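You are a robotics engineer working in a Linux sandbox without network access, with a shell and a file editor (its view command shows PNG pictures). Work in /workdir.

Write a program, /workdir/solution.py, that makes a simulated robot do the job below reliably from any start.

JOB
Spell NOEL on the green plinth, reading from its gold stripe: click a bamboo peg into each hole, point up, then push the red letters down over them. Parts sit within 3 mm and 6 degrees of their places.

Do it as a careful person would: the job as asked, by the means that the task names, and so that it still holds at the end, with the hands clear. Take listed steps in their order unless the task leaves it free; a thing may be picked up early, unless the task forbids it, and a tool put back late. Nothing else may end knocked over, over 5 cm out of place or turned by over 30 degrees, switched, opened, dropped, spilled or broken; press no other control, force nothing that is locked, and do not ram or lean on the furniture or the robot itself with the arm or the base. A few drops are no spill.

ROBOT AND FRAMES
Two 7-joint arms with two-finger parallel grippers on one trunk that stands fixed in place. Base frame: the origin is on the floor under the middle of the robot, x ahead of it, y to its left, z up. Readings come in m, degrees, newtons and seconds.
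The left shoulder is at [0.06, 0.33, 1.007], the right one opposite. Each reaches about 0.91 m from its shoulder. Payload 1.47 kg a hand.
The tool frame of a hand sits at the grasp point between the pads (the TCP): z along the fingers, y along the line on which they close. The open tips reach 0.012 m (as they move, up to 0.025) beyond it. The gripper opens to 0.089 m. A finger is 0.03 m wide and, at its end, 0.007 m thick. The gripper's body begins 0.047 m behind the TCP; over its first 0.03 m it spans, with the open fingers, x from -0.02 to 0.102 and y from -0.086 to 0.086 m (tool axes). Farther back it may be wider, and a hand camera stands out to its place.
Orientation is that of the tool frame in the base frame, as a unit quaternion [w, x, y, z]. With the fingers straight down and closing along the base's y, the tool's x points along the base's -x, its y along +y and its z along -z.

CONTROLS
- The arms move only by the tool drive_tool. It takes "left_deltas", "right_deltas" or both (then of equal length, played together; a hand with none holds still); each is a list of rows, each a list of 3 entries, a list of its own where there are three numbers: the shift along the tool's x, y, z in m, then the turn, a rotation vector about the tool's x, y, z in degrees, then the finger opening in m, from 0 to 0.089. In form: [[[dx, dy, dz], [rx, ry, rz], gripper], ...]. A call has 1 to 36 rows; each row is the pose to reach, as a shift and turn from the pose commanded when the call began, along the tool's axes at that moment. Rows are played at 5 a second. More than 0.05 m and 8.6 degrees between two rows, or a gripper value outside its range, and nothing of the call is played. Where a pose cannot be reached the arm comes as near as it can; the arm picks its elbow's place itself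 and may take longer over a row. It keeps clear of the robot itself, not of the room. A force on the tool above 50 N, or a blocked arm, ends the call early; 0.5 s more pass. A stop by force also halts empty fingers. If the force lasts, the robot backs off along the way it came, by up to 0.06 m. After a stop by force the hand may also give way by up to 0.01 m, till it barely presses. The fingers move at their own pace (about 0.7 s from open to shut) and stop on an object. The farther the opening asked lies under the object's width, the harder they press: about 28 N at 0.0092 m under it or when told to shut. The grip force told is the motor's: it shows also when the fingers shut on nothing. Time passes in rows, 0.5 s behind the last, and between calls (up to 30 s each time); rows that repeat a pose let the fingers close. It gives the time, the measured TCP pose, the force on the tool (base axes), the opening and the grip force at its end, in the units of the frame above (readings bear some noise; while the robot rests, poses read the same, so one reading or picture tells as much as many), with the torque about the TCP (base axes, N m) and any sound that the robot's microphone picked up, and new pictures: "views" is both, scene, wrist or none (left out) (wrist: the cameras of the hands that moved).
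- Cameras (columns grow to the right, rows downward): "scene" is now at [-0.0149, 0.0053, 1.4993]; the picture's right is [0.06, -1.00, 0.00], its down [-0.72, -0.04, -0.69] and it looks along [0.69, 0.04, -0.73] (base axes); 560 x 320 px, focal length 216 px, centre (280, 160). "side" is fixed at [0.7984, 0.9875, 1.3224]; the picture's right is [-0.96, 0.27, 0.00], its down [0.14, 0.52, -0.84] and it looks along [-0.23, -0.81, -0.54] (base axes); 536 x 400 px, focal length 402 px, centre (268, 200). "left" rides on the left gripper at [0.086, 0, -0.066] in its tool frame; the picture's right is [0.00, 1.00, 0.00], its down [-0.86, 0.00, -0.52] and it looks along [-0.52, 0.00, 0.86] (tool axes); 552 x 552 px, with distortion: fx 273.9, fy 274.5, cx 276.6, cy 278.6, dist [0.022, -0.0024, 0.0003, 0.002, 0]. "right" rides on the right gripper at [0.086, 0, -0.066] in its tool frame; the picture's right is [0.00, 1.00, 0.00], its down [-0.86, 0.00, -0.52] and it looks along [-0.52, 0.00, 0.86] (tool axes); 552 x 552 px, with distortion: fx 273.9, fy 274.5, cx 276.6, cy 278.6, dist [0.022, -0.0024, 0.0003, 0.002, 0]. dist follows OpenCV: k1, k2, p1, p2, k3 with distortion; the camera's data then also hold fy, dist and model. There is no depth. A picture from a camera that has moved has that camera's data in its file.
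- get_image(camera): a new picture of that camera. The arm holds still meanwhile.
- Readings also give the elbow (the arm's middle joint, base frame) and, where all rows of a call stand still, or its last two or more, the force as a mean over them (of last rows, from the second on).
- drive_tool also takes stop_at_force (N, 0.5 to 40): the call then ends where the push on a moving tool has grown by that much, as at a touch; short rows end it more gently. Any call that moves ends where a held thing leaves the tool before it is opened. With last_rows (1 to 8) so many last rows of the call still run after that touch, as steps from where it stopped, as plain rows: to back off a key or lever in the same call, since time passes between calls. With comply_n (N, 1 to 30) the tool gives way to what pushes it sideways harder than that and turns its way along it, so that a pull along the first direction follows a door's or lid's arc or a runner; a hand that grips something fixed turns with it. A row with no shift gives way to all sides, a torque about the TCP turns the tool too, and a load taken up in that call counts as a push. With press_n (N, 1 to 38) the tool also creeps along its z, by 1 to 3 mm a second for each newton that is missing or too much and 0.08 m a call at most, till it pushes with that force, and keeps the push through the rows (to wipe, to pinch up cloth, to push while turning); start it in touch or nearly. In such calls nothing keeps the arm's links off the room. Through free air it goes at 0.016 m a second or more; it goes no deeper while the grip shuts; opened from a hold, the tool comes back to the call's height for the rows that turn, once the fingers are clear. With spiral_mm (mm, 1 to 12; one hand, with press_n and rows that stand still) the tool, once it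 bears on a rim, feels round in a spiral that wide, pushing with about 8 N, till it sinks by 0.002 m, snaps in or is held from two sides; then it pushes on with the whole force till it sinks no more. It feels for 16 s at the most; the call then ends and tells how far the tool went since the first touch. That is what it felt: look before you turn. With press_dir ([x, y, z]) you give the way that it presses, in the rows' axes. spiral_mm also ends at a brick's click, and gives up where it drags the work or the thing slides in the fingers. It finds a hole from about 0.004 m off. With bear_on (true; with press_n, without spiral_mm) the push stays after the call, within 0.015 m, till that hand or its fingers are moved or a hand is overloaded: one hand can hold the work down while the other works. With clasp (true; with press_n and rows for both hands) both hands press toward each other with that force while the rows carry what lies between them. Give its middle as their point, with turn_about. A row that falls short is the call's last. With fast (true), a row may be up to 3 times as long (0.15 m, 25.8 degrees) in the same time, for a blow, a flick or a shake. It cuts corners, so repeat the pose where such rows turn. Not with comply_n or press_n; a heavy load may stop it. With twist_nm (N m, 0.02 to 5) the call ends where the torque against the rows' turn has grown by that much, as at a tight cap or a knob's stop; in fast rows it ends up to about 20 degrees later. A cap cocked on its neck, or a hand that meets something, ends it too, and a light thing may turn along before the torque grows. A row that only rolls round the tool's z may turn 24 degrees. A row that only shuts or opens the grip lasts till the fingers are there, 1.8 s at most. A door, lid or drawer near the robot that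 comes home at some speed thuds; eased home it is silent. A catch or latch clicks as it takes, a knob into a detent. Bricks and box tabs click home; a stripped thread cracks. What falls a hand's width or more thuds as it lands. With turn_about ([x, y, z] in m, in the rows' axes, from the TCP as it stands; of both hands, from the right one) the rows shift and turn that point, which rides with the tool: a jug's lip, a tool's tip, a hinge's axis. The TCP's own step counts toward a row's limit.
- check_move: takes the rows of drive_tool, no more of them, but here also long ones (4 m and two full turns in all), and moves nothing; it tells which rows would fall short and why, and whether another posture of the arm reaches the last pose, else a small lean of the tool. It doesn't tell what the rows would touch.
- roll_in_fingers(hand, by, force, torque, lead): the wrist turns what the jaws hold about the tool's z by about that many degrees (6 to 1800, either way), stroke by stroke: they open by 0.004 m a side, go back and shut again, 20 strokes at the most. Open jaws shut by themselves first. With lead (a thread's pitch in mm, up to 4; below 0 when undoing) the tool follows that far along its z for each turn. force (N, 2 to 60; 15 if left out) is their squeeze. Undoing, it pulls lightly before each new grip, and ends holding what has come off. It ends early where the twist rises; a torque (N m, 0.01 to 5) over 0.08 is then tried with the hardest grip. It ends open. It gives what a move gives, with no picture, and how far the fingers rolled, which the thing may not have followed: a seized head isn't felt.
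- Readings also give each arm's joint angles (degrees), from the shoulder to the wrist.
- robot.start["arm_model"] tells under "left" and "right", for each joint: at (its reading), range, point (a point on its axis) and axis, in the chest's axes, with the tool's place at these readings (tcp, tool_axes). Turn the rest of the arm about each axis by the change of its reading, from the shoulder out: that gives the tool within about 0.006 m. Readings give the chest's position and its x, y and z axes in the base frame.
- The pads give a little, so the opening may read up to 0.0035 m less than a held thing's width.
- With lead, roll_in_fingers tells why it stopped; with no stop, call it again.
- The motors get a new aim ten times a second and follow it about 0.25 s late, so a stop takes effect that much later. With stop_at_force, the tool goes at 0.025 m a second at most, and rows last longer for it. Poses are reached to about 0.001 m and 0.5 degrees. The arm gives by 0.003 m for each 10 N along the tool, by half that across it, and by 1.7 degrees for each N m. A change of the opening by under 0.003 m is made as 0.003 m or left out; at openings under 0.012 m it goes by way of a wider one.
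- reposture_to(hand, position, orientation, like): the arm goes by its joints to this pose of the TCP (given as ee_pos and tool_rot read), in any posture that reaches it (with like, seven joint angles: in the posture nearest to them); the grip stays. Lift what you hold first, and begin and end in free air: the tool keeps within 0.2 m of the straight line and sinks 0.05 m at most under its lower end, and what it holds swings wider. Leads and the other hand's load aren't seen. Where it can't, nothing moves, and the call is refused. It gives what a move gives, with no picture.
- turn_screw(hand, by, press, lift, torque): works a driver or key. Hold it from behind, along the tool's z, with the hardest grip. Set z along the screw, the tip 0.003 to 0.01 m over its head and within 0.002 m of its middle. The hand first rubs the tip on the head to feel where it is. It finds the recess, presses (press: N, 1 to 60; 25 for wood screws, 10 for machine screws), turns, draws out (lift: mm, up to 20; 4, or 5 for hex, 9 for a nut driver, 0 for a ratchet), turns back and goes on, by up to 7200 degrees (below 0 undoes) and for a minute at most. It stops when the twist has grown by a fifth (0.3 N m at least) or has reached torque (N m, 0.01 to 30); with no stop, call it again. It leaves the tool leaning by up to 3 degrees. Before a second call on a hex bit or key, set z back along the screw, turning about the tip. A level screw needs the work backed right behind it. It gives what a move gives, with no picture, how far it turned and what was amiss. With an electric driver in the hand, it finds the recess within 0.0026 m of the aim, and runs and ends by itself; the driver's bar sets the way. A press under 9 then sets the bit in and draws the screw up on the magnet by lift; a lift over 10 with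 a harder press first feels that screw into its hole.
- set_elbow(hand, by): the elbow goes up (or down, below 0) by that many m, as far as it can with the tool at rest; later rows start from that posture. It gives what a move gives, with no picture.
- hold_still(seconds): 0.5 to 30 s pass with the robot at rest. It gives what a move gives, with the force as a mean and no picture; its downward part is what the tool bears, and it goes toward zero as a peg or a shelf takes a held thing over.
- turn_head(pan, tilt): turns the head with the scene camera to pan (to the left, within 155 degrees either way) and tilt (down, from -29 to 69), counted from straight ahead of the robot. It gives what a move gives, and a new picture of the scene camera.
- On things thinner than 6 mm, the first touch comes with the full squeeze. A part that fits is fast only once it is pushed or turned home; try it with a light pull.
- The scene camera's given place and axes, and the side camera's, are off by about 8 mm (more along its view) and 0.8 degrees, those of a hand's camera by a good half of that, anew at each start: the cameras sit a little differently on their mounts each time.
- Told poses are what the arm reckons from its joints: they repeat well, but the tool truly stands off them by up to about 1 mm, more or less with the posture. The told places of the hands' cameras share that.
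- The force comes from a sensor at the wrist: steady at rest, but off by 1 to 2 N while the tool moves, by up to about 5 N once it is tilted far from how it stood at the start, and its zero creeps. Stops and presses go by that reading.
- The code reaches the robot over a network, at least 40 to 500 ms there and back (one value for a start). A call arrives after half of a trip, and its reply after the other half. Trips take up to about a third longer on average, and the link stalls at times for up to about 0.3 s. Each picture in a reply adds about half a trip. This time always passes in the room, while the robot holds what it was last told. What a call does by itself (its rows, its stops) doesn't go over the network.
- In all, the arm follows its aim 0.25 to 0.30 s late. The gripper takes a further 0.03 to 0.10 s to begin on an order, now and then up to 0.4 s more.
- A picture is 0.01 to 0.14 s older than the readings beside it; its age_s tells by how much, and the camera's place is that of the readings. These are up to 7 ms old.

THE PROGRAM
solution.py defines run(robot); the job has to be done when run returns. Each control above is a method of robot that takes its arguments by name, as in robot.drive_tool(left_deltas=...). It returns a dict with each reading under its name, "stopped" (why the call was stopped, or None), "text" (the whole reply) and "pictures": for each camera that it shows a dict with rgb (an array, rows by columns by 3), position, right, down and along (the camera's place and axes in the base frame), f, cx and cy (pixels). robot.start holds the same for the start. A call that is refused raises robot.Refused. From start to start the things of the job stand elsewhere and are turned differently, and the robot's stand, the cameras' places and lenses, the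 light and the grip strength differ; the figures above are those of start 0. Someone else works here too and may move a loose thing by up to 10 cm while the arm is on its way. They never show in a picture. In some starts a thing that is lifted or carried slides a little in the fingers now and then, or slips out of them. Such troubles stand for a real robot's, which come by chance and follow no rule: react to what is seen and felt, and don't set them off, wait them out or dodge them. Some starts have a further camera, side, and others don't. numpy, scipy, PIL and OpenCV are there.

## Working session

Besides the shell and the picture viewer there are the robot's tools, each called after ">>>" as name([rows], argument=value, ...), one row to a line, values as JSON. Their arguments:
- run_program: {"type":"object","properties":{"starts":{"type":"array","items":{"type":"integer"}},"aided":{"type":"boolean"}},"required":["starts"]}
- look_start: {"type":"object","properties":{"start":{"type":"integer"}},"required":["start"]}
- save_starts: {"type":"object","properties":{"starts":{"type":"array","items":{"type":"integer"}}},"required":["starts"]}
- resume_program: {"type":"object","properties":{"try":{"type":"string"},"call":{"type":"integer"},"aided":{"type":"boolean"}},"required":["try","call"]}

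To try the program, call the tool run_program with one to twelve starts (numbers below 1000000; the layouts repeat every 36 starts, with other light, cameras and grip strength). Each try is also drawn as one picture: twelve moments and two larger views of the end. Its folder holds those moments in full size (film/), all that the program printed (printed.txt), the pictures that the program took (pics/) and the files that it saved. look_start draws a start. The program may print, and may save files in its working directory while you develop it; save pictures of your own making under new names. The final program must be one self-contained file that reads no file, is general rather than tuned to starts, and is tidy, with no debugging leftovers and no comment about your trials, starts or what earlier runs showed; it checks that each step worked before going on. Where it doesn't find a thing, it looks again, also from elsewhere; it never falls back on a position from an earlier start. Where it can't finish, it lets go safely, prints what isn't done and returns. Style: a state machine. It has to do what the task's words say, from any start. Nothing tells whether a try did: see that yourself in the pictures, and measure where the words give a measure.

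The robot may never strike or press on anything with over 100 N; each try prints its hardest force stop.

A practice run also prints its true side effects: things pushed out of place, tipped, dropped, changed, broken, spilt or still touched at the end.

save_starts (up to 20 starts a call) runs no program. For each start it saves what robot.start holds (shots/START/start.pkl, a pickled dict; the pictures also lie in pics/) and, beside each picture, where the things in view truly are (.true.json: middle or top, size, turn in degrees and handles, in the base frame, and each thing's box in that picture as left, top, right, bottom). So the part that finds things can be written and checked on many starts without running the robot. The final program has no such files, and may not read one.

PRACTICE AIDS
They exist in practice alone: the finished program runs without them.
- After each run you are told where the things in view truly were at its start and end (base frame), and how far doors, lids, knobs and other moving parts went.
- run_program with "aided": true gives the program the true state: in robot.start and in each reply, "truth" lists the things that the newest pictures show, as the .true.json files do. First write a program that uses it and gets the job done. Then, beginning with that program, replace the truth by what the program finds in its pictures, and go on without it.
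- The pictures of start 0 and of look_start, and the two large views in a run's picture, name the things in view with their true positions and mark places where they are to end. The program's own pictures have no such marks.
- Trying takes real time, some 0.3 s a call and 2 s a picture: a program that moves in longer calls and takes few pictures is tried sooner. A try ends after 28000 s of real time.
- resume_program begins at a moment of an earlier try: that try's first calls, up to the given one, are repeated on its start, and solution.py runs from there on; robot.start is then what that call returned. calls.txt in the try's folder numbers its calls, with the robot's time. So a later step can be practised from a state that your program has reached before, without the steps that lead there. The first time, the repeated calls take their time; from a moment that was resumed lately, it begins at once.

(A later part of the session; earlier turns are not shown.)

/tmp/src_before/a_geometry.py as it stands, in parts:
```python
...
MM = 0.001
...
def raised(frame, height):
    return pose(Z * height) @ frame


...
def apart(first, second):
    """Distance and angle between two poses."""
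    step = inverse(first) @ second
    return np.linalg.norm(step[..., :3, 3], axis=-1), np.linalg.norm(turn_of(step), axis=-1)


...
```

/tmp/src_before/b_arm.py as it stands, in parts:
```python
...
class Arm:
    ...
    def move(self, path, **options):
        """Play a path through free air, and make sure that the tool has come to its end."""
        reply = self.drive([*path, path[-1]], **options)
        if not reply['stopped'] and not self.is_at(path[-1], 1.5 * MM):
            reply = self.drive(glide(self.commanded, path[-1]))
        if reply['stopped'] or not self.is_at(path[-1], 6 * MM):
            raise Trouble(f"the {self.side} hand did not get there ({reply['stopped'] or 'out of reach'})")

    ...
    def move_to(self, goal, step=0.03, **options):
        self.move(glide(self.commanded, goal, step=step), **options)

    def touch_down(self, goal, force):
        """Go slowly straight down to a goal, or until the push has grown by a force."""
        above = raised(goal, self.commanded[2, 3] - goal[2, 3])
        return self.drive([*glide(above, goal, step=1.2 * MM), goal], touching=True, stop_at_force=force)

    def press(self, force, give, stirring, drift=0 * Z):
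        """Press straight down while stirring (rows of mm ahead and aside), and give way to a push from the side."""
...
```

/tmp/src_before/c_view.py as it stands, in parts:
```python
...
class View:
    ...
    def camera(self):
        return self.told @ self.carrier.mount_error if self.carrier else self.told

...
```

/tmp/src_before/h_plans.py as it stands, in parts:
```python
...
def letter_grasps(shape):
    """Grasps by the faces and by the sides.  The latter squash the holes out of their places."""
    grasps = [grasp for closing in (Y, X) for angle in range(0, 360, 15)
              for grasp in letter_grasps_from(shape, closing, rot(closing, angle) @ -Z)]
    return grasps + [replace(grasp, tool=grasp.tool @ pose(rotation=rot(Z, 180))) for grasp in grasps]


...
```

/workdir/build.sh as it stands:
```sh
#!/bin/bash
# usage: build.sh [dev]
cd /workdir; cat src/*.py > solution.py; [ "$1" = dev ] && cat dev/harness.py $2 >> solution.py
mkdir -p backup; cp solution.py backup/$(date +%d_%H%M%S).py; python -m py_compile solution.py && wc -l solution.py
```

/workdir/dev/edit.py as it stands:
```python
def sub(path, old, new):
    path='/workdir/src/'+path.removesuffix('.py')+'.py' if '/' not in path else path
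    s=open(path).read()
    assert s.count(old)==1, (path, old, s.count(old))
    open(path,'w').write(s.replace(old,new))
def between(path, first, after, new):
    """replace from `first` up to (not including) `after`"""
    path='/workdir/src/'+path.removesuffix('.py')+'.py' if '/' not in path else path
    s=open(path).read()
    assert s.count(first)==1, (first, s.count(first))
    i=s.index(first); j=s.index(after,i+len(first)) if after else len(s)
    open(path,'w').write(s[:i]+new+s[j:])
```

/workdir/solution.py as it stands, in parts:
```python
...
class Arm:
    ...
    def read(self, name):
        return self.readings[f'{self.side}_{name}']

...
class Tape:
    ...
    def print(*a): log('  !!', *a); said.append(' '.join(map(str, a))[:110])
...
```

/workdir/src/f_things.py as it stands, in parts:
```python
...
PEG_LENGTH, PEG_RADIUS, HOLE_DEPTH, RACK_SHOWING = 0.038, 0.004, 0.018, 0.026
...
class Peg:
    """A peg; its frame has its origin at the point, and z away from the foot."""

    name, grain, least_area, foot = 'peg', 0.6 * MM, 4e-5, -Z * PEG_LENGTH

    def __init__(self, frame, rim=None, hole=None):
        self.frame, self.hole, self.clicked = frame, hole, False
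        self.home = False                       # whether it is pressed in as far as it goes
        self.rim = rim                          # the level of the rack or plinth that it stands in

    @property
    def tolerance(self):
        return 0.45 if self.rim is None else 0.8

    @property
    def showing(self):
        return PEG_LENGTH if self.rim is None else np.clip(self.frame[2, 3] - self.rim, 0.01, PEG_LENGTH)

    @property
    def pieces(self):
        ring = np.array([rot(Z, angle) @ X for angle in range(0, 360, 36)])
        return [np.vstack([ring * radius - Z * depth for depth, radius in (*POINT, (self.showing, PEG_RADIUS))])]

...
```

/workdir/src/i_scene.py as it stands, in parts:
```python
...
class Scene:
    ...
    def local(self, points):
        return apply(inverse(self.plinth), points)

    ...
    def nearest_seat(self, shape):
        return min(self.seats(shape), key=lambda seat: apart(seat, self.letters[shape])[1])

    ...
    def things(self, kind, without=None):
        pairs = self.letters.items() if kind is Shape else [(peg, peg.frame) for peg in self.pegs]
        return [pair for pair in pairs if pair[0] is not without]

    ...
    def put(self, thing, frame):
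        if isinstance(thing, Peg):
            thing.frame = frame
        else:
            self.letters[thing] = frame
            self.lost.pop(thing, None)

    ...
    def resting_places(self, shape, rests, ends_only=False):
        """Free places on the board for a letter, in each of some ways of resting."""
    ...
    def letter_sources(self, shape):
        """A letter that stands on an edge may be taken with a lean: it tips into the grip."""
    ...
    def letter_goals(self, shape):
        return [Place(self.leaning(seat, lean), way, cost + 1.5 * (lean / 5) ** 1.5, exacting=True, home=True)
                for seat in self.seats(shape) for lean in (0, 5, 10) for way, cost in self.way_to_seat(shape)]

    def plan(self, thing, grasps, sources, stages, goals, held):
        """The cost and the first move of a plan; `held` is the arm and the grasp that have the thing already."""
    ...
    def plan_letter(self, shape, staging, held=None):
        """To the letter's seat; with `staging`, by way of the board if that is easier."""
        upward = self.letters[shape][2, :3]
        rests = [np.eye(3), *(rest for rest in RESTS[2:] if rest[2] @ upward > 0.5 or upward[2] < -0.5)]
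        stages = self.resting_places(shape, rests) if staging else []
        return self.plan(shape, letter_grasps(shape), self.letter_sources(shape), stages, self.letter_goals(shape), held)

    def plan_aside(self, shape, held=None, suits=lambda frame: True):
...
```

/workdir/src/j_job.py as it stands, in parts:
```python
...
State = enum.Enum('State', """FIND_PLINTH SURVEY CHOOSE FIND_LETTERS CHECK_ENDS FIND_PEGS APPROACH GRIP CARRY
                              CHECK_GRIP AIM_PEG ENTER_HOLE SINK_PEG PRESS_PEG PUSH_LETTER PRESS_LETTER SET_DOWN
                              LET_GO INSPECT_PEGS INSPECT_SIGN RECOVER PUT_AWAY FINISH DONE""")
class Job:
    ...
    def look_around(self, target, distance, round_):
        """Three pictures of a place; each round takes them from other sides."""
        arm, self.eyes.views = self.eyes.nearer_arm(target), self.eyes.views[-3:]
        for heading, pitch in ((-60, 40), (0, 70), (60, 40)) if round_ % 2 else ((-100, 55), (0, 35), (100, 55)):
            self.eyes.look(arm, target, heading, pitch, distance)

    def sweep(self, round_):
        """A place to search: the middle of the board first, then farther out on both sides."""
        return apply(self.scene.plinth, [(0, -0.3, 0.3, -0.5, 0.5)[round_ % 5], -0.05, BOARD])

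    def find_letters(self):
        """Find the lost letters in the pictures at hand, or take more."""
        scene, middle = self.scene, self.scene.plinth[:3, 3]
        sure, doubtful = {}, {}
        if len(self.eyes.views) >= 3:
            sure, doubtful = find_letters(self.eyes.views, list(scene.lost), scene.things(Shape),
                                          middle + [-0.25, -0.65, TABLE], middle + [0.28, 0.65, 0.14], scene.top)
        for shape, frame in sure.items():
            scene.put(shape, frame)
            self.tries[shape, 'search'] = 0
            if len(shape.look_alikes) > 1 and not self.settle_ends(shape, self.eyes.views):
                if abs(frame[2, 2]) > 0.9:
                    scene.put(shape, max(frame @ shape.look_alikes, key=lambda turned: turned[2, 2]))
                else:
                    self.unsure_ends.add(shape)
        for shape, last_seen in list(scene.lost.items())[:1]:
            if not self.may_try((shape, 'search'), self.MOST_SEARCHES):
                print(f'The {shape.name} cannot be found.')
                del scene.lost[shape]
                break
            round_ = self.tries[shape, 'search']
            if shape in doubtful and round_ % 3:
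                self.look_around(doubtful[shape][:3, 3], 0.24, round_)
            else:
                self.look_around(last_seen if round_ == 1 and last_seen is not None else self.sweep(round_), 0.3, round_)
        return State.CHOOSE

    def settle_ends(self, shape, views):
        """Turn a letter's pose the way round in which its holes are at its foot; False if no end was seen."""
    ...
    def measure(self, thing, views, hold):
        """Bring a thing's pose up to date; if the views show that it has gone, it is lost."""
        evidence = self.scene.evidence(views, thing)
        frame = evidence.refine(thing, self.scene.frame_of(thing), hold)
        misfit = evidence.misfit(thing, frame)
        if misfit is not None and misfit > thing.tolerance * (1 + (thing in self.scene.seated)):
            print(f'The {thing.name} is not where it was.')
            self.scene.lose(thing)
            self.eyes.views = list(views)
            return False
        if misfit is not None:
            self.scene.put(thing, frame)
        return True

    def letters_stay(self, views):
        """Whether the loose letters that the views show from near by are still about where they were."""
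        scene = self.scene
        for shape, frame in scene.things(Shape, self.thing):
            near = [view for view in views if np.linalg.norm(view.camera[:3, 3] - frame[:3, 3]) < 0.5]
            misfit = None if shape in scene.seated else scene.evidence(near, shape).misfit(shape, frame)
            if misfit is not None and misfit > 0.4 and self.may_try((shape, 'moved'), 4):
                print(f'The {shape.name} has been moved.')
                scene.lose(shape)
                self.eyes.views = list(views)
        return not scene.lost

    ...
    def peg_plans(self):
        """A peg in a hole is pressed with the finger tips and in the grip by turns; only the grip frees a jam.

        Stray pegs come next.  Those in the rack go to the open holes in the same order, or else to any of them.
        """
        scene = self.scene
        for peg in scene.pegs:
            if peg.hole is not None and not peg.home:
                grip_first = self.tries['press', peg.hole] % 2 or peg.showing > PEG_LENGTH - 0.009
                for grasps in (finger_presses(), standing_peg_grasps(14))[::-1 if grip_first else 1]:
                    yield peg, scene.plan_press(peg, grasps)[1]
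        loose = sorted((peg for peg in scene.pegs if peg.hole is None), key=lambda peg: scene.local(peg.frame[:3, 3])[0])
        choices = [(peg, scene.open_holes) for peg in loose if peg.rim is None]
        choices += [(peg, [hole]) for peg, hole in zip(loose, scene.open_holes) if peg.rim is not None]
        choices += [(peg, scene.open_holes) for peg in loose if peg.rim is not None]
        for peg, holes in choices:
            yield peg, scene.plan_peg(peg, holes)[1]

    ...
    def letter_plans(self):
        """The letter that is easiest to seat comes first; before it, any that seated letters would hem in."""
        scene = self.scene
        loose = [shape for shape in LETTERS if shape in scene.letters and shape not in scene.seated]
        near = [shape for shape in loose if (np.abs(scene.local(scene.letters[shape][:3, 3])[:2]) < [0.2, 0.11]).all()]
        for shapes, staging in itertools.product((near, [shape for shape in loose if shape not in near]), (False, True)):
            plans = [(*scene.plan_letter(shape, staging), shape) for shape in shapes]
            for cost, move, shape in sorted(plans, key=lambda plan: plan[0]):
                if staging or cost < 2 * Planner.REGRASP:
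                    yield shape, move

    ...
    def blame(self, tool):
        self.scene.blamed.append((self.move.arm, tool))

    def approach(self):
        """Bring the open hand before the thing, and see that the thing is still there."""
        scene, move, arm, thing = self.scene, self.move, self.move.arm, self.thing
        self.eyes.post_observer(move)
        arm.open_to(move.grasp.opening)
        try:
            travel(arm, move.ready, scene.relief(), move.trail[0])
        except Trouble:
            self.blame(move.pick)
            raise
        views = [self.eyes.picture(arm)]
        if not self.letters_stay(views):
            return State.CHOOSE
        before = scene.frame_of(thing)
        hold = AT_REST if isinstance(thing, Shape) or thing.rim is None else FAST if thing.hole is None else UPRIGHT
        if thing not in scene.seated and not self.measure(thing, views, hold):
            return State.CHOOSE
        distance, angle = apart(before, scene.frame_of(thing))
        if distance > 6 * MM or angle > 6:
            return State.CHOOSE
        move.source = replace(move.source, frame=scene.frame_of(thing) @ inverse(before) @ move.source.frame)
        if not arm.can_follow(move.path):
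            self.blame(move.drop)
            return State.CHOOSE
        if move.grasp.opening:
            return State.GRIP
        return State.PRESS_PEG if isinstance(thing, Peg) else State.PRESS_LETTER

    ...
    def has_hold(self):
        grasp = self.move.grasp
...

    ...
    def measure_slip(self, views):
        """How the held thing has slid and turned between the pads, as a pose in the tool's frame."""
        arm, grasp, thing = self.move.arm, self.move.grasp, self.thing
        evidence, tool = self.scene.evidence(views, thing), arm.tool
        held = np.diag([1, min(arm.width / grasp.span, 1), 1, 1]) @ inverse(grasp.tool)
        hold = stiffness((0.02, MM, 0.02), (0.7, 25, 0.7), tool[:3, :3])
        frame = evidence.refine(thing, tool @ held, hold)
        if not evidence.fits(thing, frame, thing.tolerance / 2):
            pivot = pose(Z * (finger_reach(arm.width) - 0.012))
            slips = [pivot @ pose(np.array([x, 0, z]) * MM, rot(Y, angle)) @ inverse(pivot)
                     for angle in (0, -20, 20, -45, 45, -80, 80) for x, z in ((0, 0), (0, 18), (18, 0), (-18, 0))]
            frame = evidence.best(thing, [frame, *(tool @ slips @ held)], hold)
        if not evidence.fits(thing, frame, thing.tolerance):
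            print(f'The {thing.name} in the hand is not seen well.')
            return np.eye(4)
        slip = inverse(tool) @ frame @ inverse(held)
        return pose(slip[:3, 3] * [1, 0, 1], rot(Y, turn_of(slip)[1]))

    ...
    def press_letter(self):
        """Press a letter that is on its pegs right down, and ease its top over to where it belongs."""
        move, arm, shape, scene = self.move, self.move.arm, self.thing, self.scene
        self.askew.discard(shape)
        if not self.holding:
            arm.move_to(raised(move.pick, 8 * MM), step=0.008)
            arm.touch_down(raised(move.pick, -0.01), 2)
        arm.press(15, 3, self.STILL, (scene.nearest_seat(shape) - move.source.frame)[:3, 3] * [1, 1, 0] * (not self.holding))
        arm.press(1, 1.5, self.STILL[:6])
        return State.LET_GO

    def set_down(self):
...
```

View /tmp/a.png

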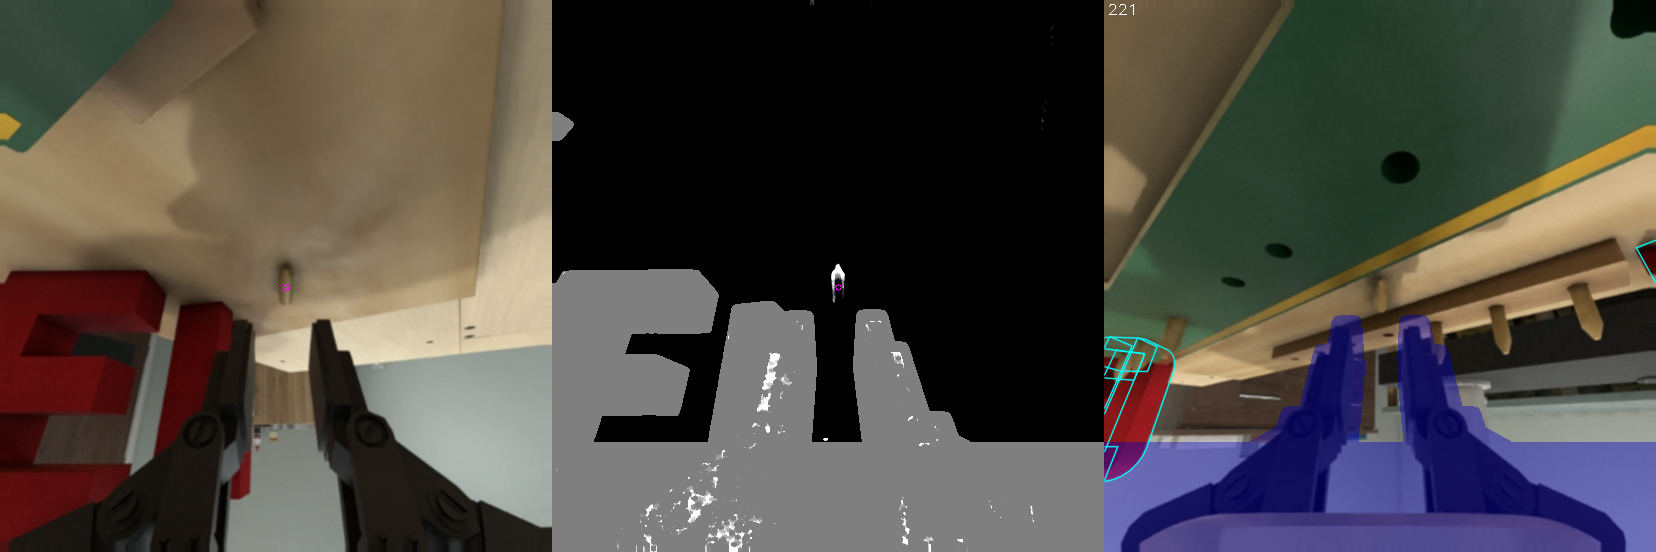

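```bash
cd /workdir/dev && cat > p.py <<'E'
from edit import *
sub('f_things.py','''    name, grain, least_area, foot = 'peg', 0.6 * MM, 4e-5, -Z * PEG_LENGTH
''','''    name, foot = 'peg', -Z * PEG_LENGTH
    grain, least_area, tolerance = 0.6 * MM, 4e-5, 0.8
''')
sub('f_things.py','''    @property
    def tolerance(self):
        return 0.45 if self.rim is None else 0.8

''','')
sub('j_job.py','''        if misfit is not None:
            self.scene.put(thing, frame)
''','''        if misfit is not None and misfit < 0.45:
            self.scene.put(thing, frame)
''')
sub('j_job.py','''        """Whether the loose letters that the views show from near by are still about where they were."""
        scene = self.scene
        for shape, frame in scene.things(Shape, self.thing):
            near = [view for view in views if np.linalg.norm(view.camera[:3, 3] - frame[:3, 3]) < 0.5]
''','''        """Whether the loose letters that the views show from near by are still about where they were."""
        scene = self.scene
        over_plinth = [view for view in views if view.camera[2, 3] > scene.top + 0.07]
        for shape, frame in scene.things(Shape, self.thing):
            near = [view for view in over_plinth if apart(view.camera, frame)[0] < 0.5]
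''')
sub('j_job.py','''        if thing not in scene.seated and not self.measure(thing, views, hold):
            return State.CHOOSE
''','''        if thing not in scene.seated and not self.measure(thing, views, hold):
            self.blame(move.pick)
            return State.CHOOSE
''')
E
python3 p.py; cat o_skew.py; cat harness.py
```

```text
SKEW=0.15
DROPS={True:(0,0),False:(0.45,2)}


# ======================================================================== DEV HARNESS
import builtins, pickle, time, traceback, zlib, sys
class Tape:
    def __init__(s, robot, log):
        s.robot, s.start, s.Refused, s.log = robot, robot.start, robot.Refused, log
        s.f = open('tape.pkl', 'wb'); s.keep('start', {}, robot.start); s.n = 0; s.truth = {}; s.pegs = []; s.note(robot.start)
    def keep(s, name, args, reply):
        pickle.dump((name, args, reply), s.f); s.f.flush()
    def note(s, r):
        for t in r.get('truth') or []:
            s.truth[t['name']] = t
        if r.get('truth'): s.pegs = [t for t in r['truth'] if t['name'] == 'bamboo peg']
    def __getattr__(s, name):
        def call(**args):
            s.n += 1
            try: r = getattr(s.robot, name)(**args)
            except s.robot.Refused as e:
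                s.keep(name, args, str(e)); s.log(f'    [{s.n}] {name} REFUSED {e}'); raise
            s.keep(name, args, r); s.note(r)
            extra = {k[-9:]: (r[k][11:90] if k == 'stopped' else r[k]) for k in r if k in ('stopped', 'heard') and r[k] or 'went since' in k or 'fall short' in k}
            if extra: s.log(f'    [{s.n}] {name} {extra}')
            return r
        return call
def instrument(job, tape, log):
    mm = lambda v: (np.asarray(v) * 1e3).round(1).tolist()
    def versus(thing, frame):
        if isinstance(thing, Shape):
            t = tape.truth.get('tall letter ' + thing.name.lower())
            return t and f"err {mm(frame[:3, 3] - t['centre'])} yaw {heading_of(frame[:3, 0]):.0f}/{t['yaw']} tilt {slant_of(frame[:3, 2]):.0f}/{t['tilt']}"
        c = apply(frame, -Z * .019)
        if tape.pegs:
            t = min(tape.pegs, key=lambda t: np.linalg.norm(c - t['centre']))
            return f"err {mm(c - t['centre'])} tilt {slant_of(frame[:3, 2]):.0f}/{t['tilt']}" + (f" yaw {t.get('yaw')}" if t['tilt'] > 45 else '')
    for st in State:
        if st is State.DONE: continue
        def wrap(f, st=st):
            def g():
                t0, n = time.process_time(), tape.n
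                log(f"{job.readings['time_s']:.0f}s [{n}] {st.name}")
                nxt = f(); m = job.move; cpu = time.process_time() - t0
                if cpu > 3: log(f'    cpu {cpu:.1f}')
                if st is State.SURVEY: log('    plinth', mm(job.scene.plinth[:3, 3]), heading_of(job.scene.plinth[:3, 0]).round(2), 'pegs', len(job.scene.pegs), tape.truth.get('sign plinth', {}).get('centre'))
                if st in (State.FIND_LETTERS, State.CHECK_ENDS, State.INSPECT_SIGN):
                    for k, fr in job.scene.letters.items(): log('   ', k.name, mm(job.scene.local(fr[:3, 3])), versus(k, fr))
                if st is State.LET_GO and job.thing in job.scene.letters:
                    fr = job.scene.letters[job.thing]; log('    after', mm(apply(inverse(job.scene.plinth @ job.thing.seat), fr[:3, 3])), versus(job.thing, fr), job.thing in job.scene.seated)
                if st is State.FIND_PEGS:
                    for p in job.scene.pegs:
                        if p.rim is None: log('    loose', mm(job.scene.local(p.frame[:3, 3])), 'heading %.0f' % heading_of(p.frame[:3, 2]), versus(p, p.frame))
                if st is State.AIM_PEG and m and job.holding: log('    aimed', versus(job.thing, m.arm.tool @ inverse(m.grasp.tool)))
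                if st in (State.ENTER_HOLE, State.SINK_PEG, State.PRESS_PEG) and job.thing: log('    depth %.1f' % (job.peg_depth() * 1e3), 'clicked' * bool(job.thing.clicked), 'thumb' * (not job.holding), 'tool %.0f' % slant_of(-m.arm.tool[:3, 2]), versus(job.thing, m.arm.tool @ inverse(m.grasp.tool)))
                if st in (State.PUSH_LETTER, State.PRESS_LETTER, State.SET_DOWN): log('    off', mm(m.arm.tool[:3, 3] - m.drop[:3, 3]), m.arm.read('contact_force'), 'w', mm(m.arm.width))
                if st is State.GRIP: log('    w', mm(m.arm.width))
                if m and (st is State.CHOOSE or nxt is State.CARRY and st is not State.GRIP):
                    d = lambda T: '%d/%d' % (slant_of(-T[:3, 2]), m.arm.model.roll(T))
                    log(f"    MOVE {getattr(job.thing, 'name', 'peg')} {m.arm.side} {'' if m.grasp.seats else 'W '}{d(m.pick)} > {d(m.drop)} from {mm(job.scene.local(m.source.frame[:3, 3]))} to {mm(job.scene.local(m.target.frame[:3, 3]))} lean {slant_of(m.target.frame[:3, 2]):.0f} rows {len(m.carry)}")
                return nxt
            return g
        setattr(job, st.name.lower(), wrap(getattr(job, st.name.lower())))
    slip0, measure0, carry0, choose0 = job.measure_slip, job.measure, job.carry, job.choose
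    def slip(views):
        s = slip0(views); m = job.move; fr = m.arm.tool @ s @ inverse(m.grasp.tool); nom = m.arm.tool @ inverse(m.grasp.tool)
        log('    slip foot', mm(apply(fr, job.thing.foot) - apply(nom, job.thing.foot)), 'angle %.1f' % turn_of(s)[1], 'fit', versus(job.thing, fr), 'nominal', versus(job.thing, nom)); return s
    def measure(thing, views, hold):
        ev = job.scene.evidence(views, thing); fr = ev.refine(thing, job.scene.frame_of(thing), hold); mf = ev.misfit(thing, fr)
        log('    measure', thing.name, 'misfit', mf if mf is None else round(mf, 3), versus(thing, fr)); return measure0(thing, views, hold)
    rng = np.random.default_rng(zlib.crc32(tape.start['pictures']['scene']['rgb'].tobytes()) if 'scene' in tape.start['pictures'] else 1); dropped = collections.Counter()
    def carry():
        m, kind = job.move, getattr(job.thing, 'name') == 'peg'; chance, most = DROPS[kind]
        if len(m.source.way) and rng.random() < chance and dropped[kind] < most:
            dropped[kind] += 1; path = [*glide_through(m.way_out, 0.01), *glide_through([m.way_out[-1], *m.carry], 0.01)]; n = rng.integers(3, len(path) + 1)
            if kind: job.thing.rim = None
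            m.arm.move(path[:n]); log('  !! FORCED DROP', job.thing.name, n, len(path)); m.arm.open_to(min(m.grasp.opening + .03, .089)); m.arm.robot.hold_still(seconds=.5); m.arm.move_to(raised(m.arm.commanded, .045)) if kind else m.arm.move_to(backed(m.arm.commanded, .1)); m.arm.open_to(0.); raise Trouble('forced drop')
        return carry0()
    def choose():
        if job.readings['time_s'] > CAP: log('  !! TIME CAP'); return State.FINISH
        if PEGS_ONLY and job.pegs_inspected and all(p.home for p in job.scene.pegs) and len(job.scene.pegs) == 7: return State.FINISH
        return choose0()
    push0 = job.push_letter
    def push():
        m = job.move
        if rng.random() < SKEW:
            k = rng.choice([-1, 1]); log('  !! SKEW', job.thing.name)
            f = m.target.frame
            m.target = replace(m.target, frame=f @ pose(rotation=rot(Z, 11 * k)) if job.thing.name == 'O' else raised(job.scene.leaning(f, 4 * k), .009))
        return push0()
    job.measure_slip, job.measure, job.carry, job.choose, job.push_letter = slip, measure, carry, choose, push
    def spy(name):
        f = globals()[name]
        def g(view, at, *a):
            r = f(view, at, *a); log('   ', name, mm(r[0] - at), '%.3f' % r[1]); return r
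        globals()[name] = g
    spy('locate_end'); spy('locate_hole')
SKEW, CAP, PEGS_ONLY, DROPS = 0, 1500, False, {True: (0, 0), False: (0, 0)}
def run(robot):
    global print
    out = open('log.txt', 'w'); said = []
    def log(*a): builtins.print(*a, file=out, flush=True)
    def print(*a): log('  !!', *a); said.append(' '.join(map(str, a))[:110])
    tape = Tape(robot, log); job = Job(tape); instrument(job, tape, log)
    if 'scene' not in tape.start['pictures']:
        job.tries[State.FIND_PLINTH] = 1
        for a in job.arms: a.opening = a.width; a.move_to(raised(a.commanded, .03))
    try: job.run()
    except Exception: log(traceback.format_exc()); said.append(traceback.format_exc()[-300:])
    builtins.print(f"t={job.readings['time_s']:.0f} calls={tape.n}", ' | '.join(said[-8:]))
```

```bash
cd /workdir && ./build.sh && awk 'length>120{print FILENAME": "FNR": "length}' src/*.py; python3 -m pyflakes solution.py 2>&1 | head; python3 - <<'E'
import ast,re,collections
src=open('solution.py').read(); t=ast.parse(src)
names=collections.Counter(re.findall(r'[A-Za-z_]\w*',src))
for n in ast.walk(t):
    ds=[]
    if isinstance(n,(ast.FunctionDef,ast.ClassDef)): ds=[n.name]
    elif isinstance(n,ast.Name) and isinstance(n.ctx,ast.Store): ds=[n.id]
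    elif isinstance(n,ast.Attribute) and isinstance(n.ctx,ast.Store): ds=[n.attr]
    elif isinstance(n,ast.arg): ds=[n.arg]
    for d in ds:
        if names[d]<2 and d.upper() not in names: print('unused',d,n.lineno)
# unused locals
for f in ast.walk(t):
    if isinstance(f,ast.FunctionDef):
        st={n.id for n in ast.walk(f) if isinstance(n,ast.Name) and isinstance(n.ctx,ast.Store)}|{a.arg for a in f.args.args}
        ld={n.id for n in ast.walk(f) if isinstance(n,ast.Name) and isinstance(n.ctx,ast.Load)}
        u=st-ld-{'_','self'}
        if u: print(f.name,u)
E
```

```text
2495 solution.py
src/i_scene.py: 164: 121
src/j_job.py: 142: 121
src/j_job.py: 285: 121
src/j_job.py: 310: 121
src/j_job.py: 583: 125
python3.13: No module named pyflakes
present_grasp {'arm'}
```

```bash
cd /workdir && grep -l Traceback runs/*/log.txt | head -20; grep -h -A14 Traceback runs/0[23]*/log.txt | grep -E "Error" | sort | uniq -c; cd dev; cat > p.py <<'E'
from edit import *
sub('i_scene.py','''        stages = self.resting_places(shape, rests) if staging else []
        return self.plan(shape, letter_grasps(shape), self.letter_sources(shape), stages, self.letter_goals(shape), held)
''','''        sources, stages = self.letter_sources(shape), self.resting_places(shape, rests) if staging else []
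        return self.plan(shape, letter_grasps(shape), sources, stages, self.letter_goals(shape), held)
''')
sub('j_job.py','''                self.look_around(doubtful[shape][:3, 3], 0.24, round_)
            else:
                self.look_around(last_seen if round_ == 1 and last_seen is not None else self.sweep(round_), 0.3, round_)
''','''                self.look_around(doubtful[shape][:3, 3], 0.24, round_)
            elif round_ == 1 and last_seen is not None:
                self.look_around(last_seen, 0.3, round_)
            else:
                self.look_around(self.sweep(round_), 0.3, round_)
''')
sub('j_job.py','''        loose = sorted((peg for peg in scene.pegs if peg.hole is None), key=lambda peg: scene.local(peg.frame[:3, 3])[0])
''','''        loose = [peg for peg in scene.pegs if peg.hole is None]
        loose.sort(key=lambda peg: scene.local(peg.frame[:3, 3])[0])
''')
sub('j_job.py','''        for shapes, staging in itertools.product((near, [shape for shape in loose if shape not in near]), (False, True)):
''','''        far = [shape for shape in loose if shape not in near]
        for shapes, staging in itertools.product((near, far), (False, True)):
''')
sub('j_job.py','''        self.askew.discard(shape)
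        if not self.holding:
            arm.move_to(raised(move.pick, 8 * MM), step=0.008)
            arm.touch_down(raised(move.pick, -0.01), 2)
        arm.press(15, 3, self.STILL, (scene.nearest_seat(shape) - move.source.frame)[:3, 3] * [1, 1, 0] * (not self.holding))
''','''        self.askew.discard(shape)
        drift = 0 * Z
        if not self.holding:
            drift = (scene.nearest_seat(shape) - move.source.frame)[:3, 3] * [1, 1, 0]
            arm.move_to(raised(move.pick, 8 * MM), step=0.008)
            arm.touch_down(raised(move.pick, -0.01), 2)
        arm.press(15, 3, self.STILL, drift)
''')
sub('j_job.py','''        arm, grasp, thing = self.move.arm, self.move.grasp, self.thing
        if not self.has_hold():''','''        grasp, thing = self.move.grasp, self.thing
        if not self.has_hold():''')
E
python3 p.py; cd ..; ./build.sh dev dev/o_skew.py
```

```text
runs/014_start14/log.txt
runs/014_start2/log.txt
runs/014_start3/log.txt
runs/024_start0/log.txt
runs/024_start1/log.txt
runs/024_start11/log.txt
runs/024_start2/log.txt
runs/024_start3/log.txt
runs/024_start33/log.txt
runs/024_start9/log.txt
      7 TypeError: can't multiply sequence by non-int of type 'numpy.bool'
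2611 solution.py
```

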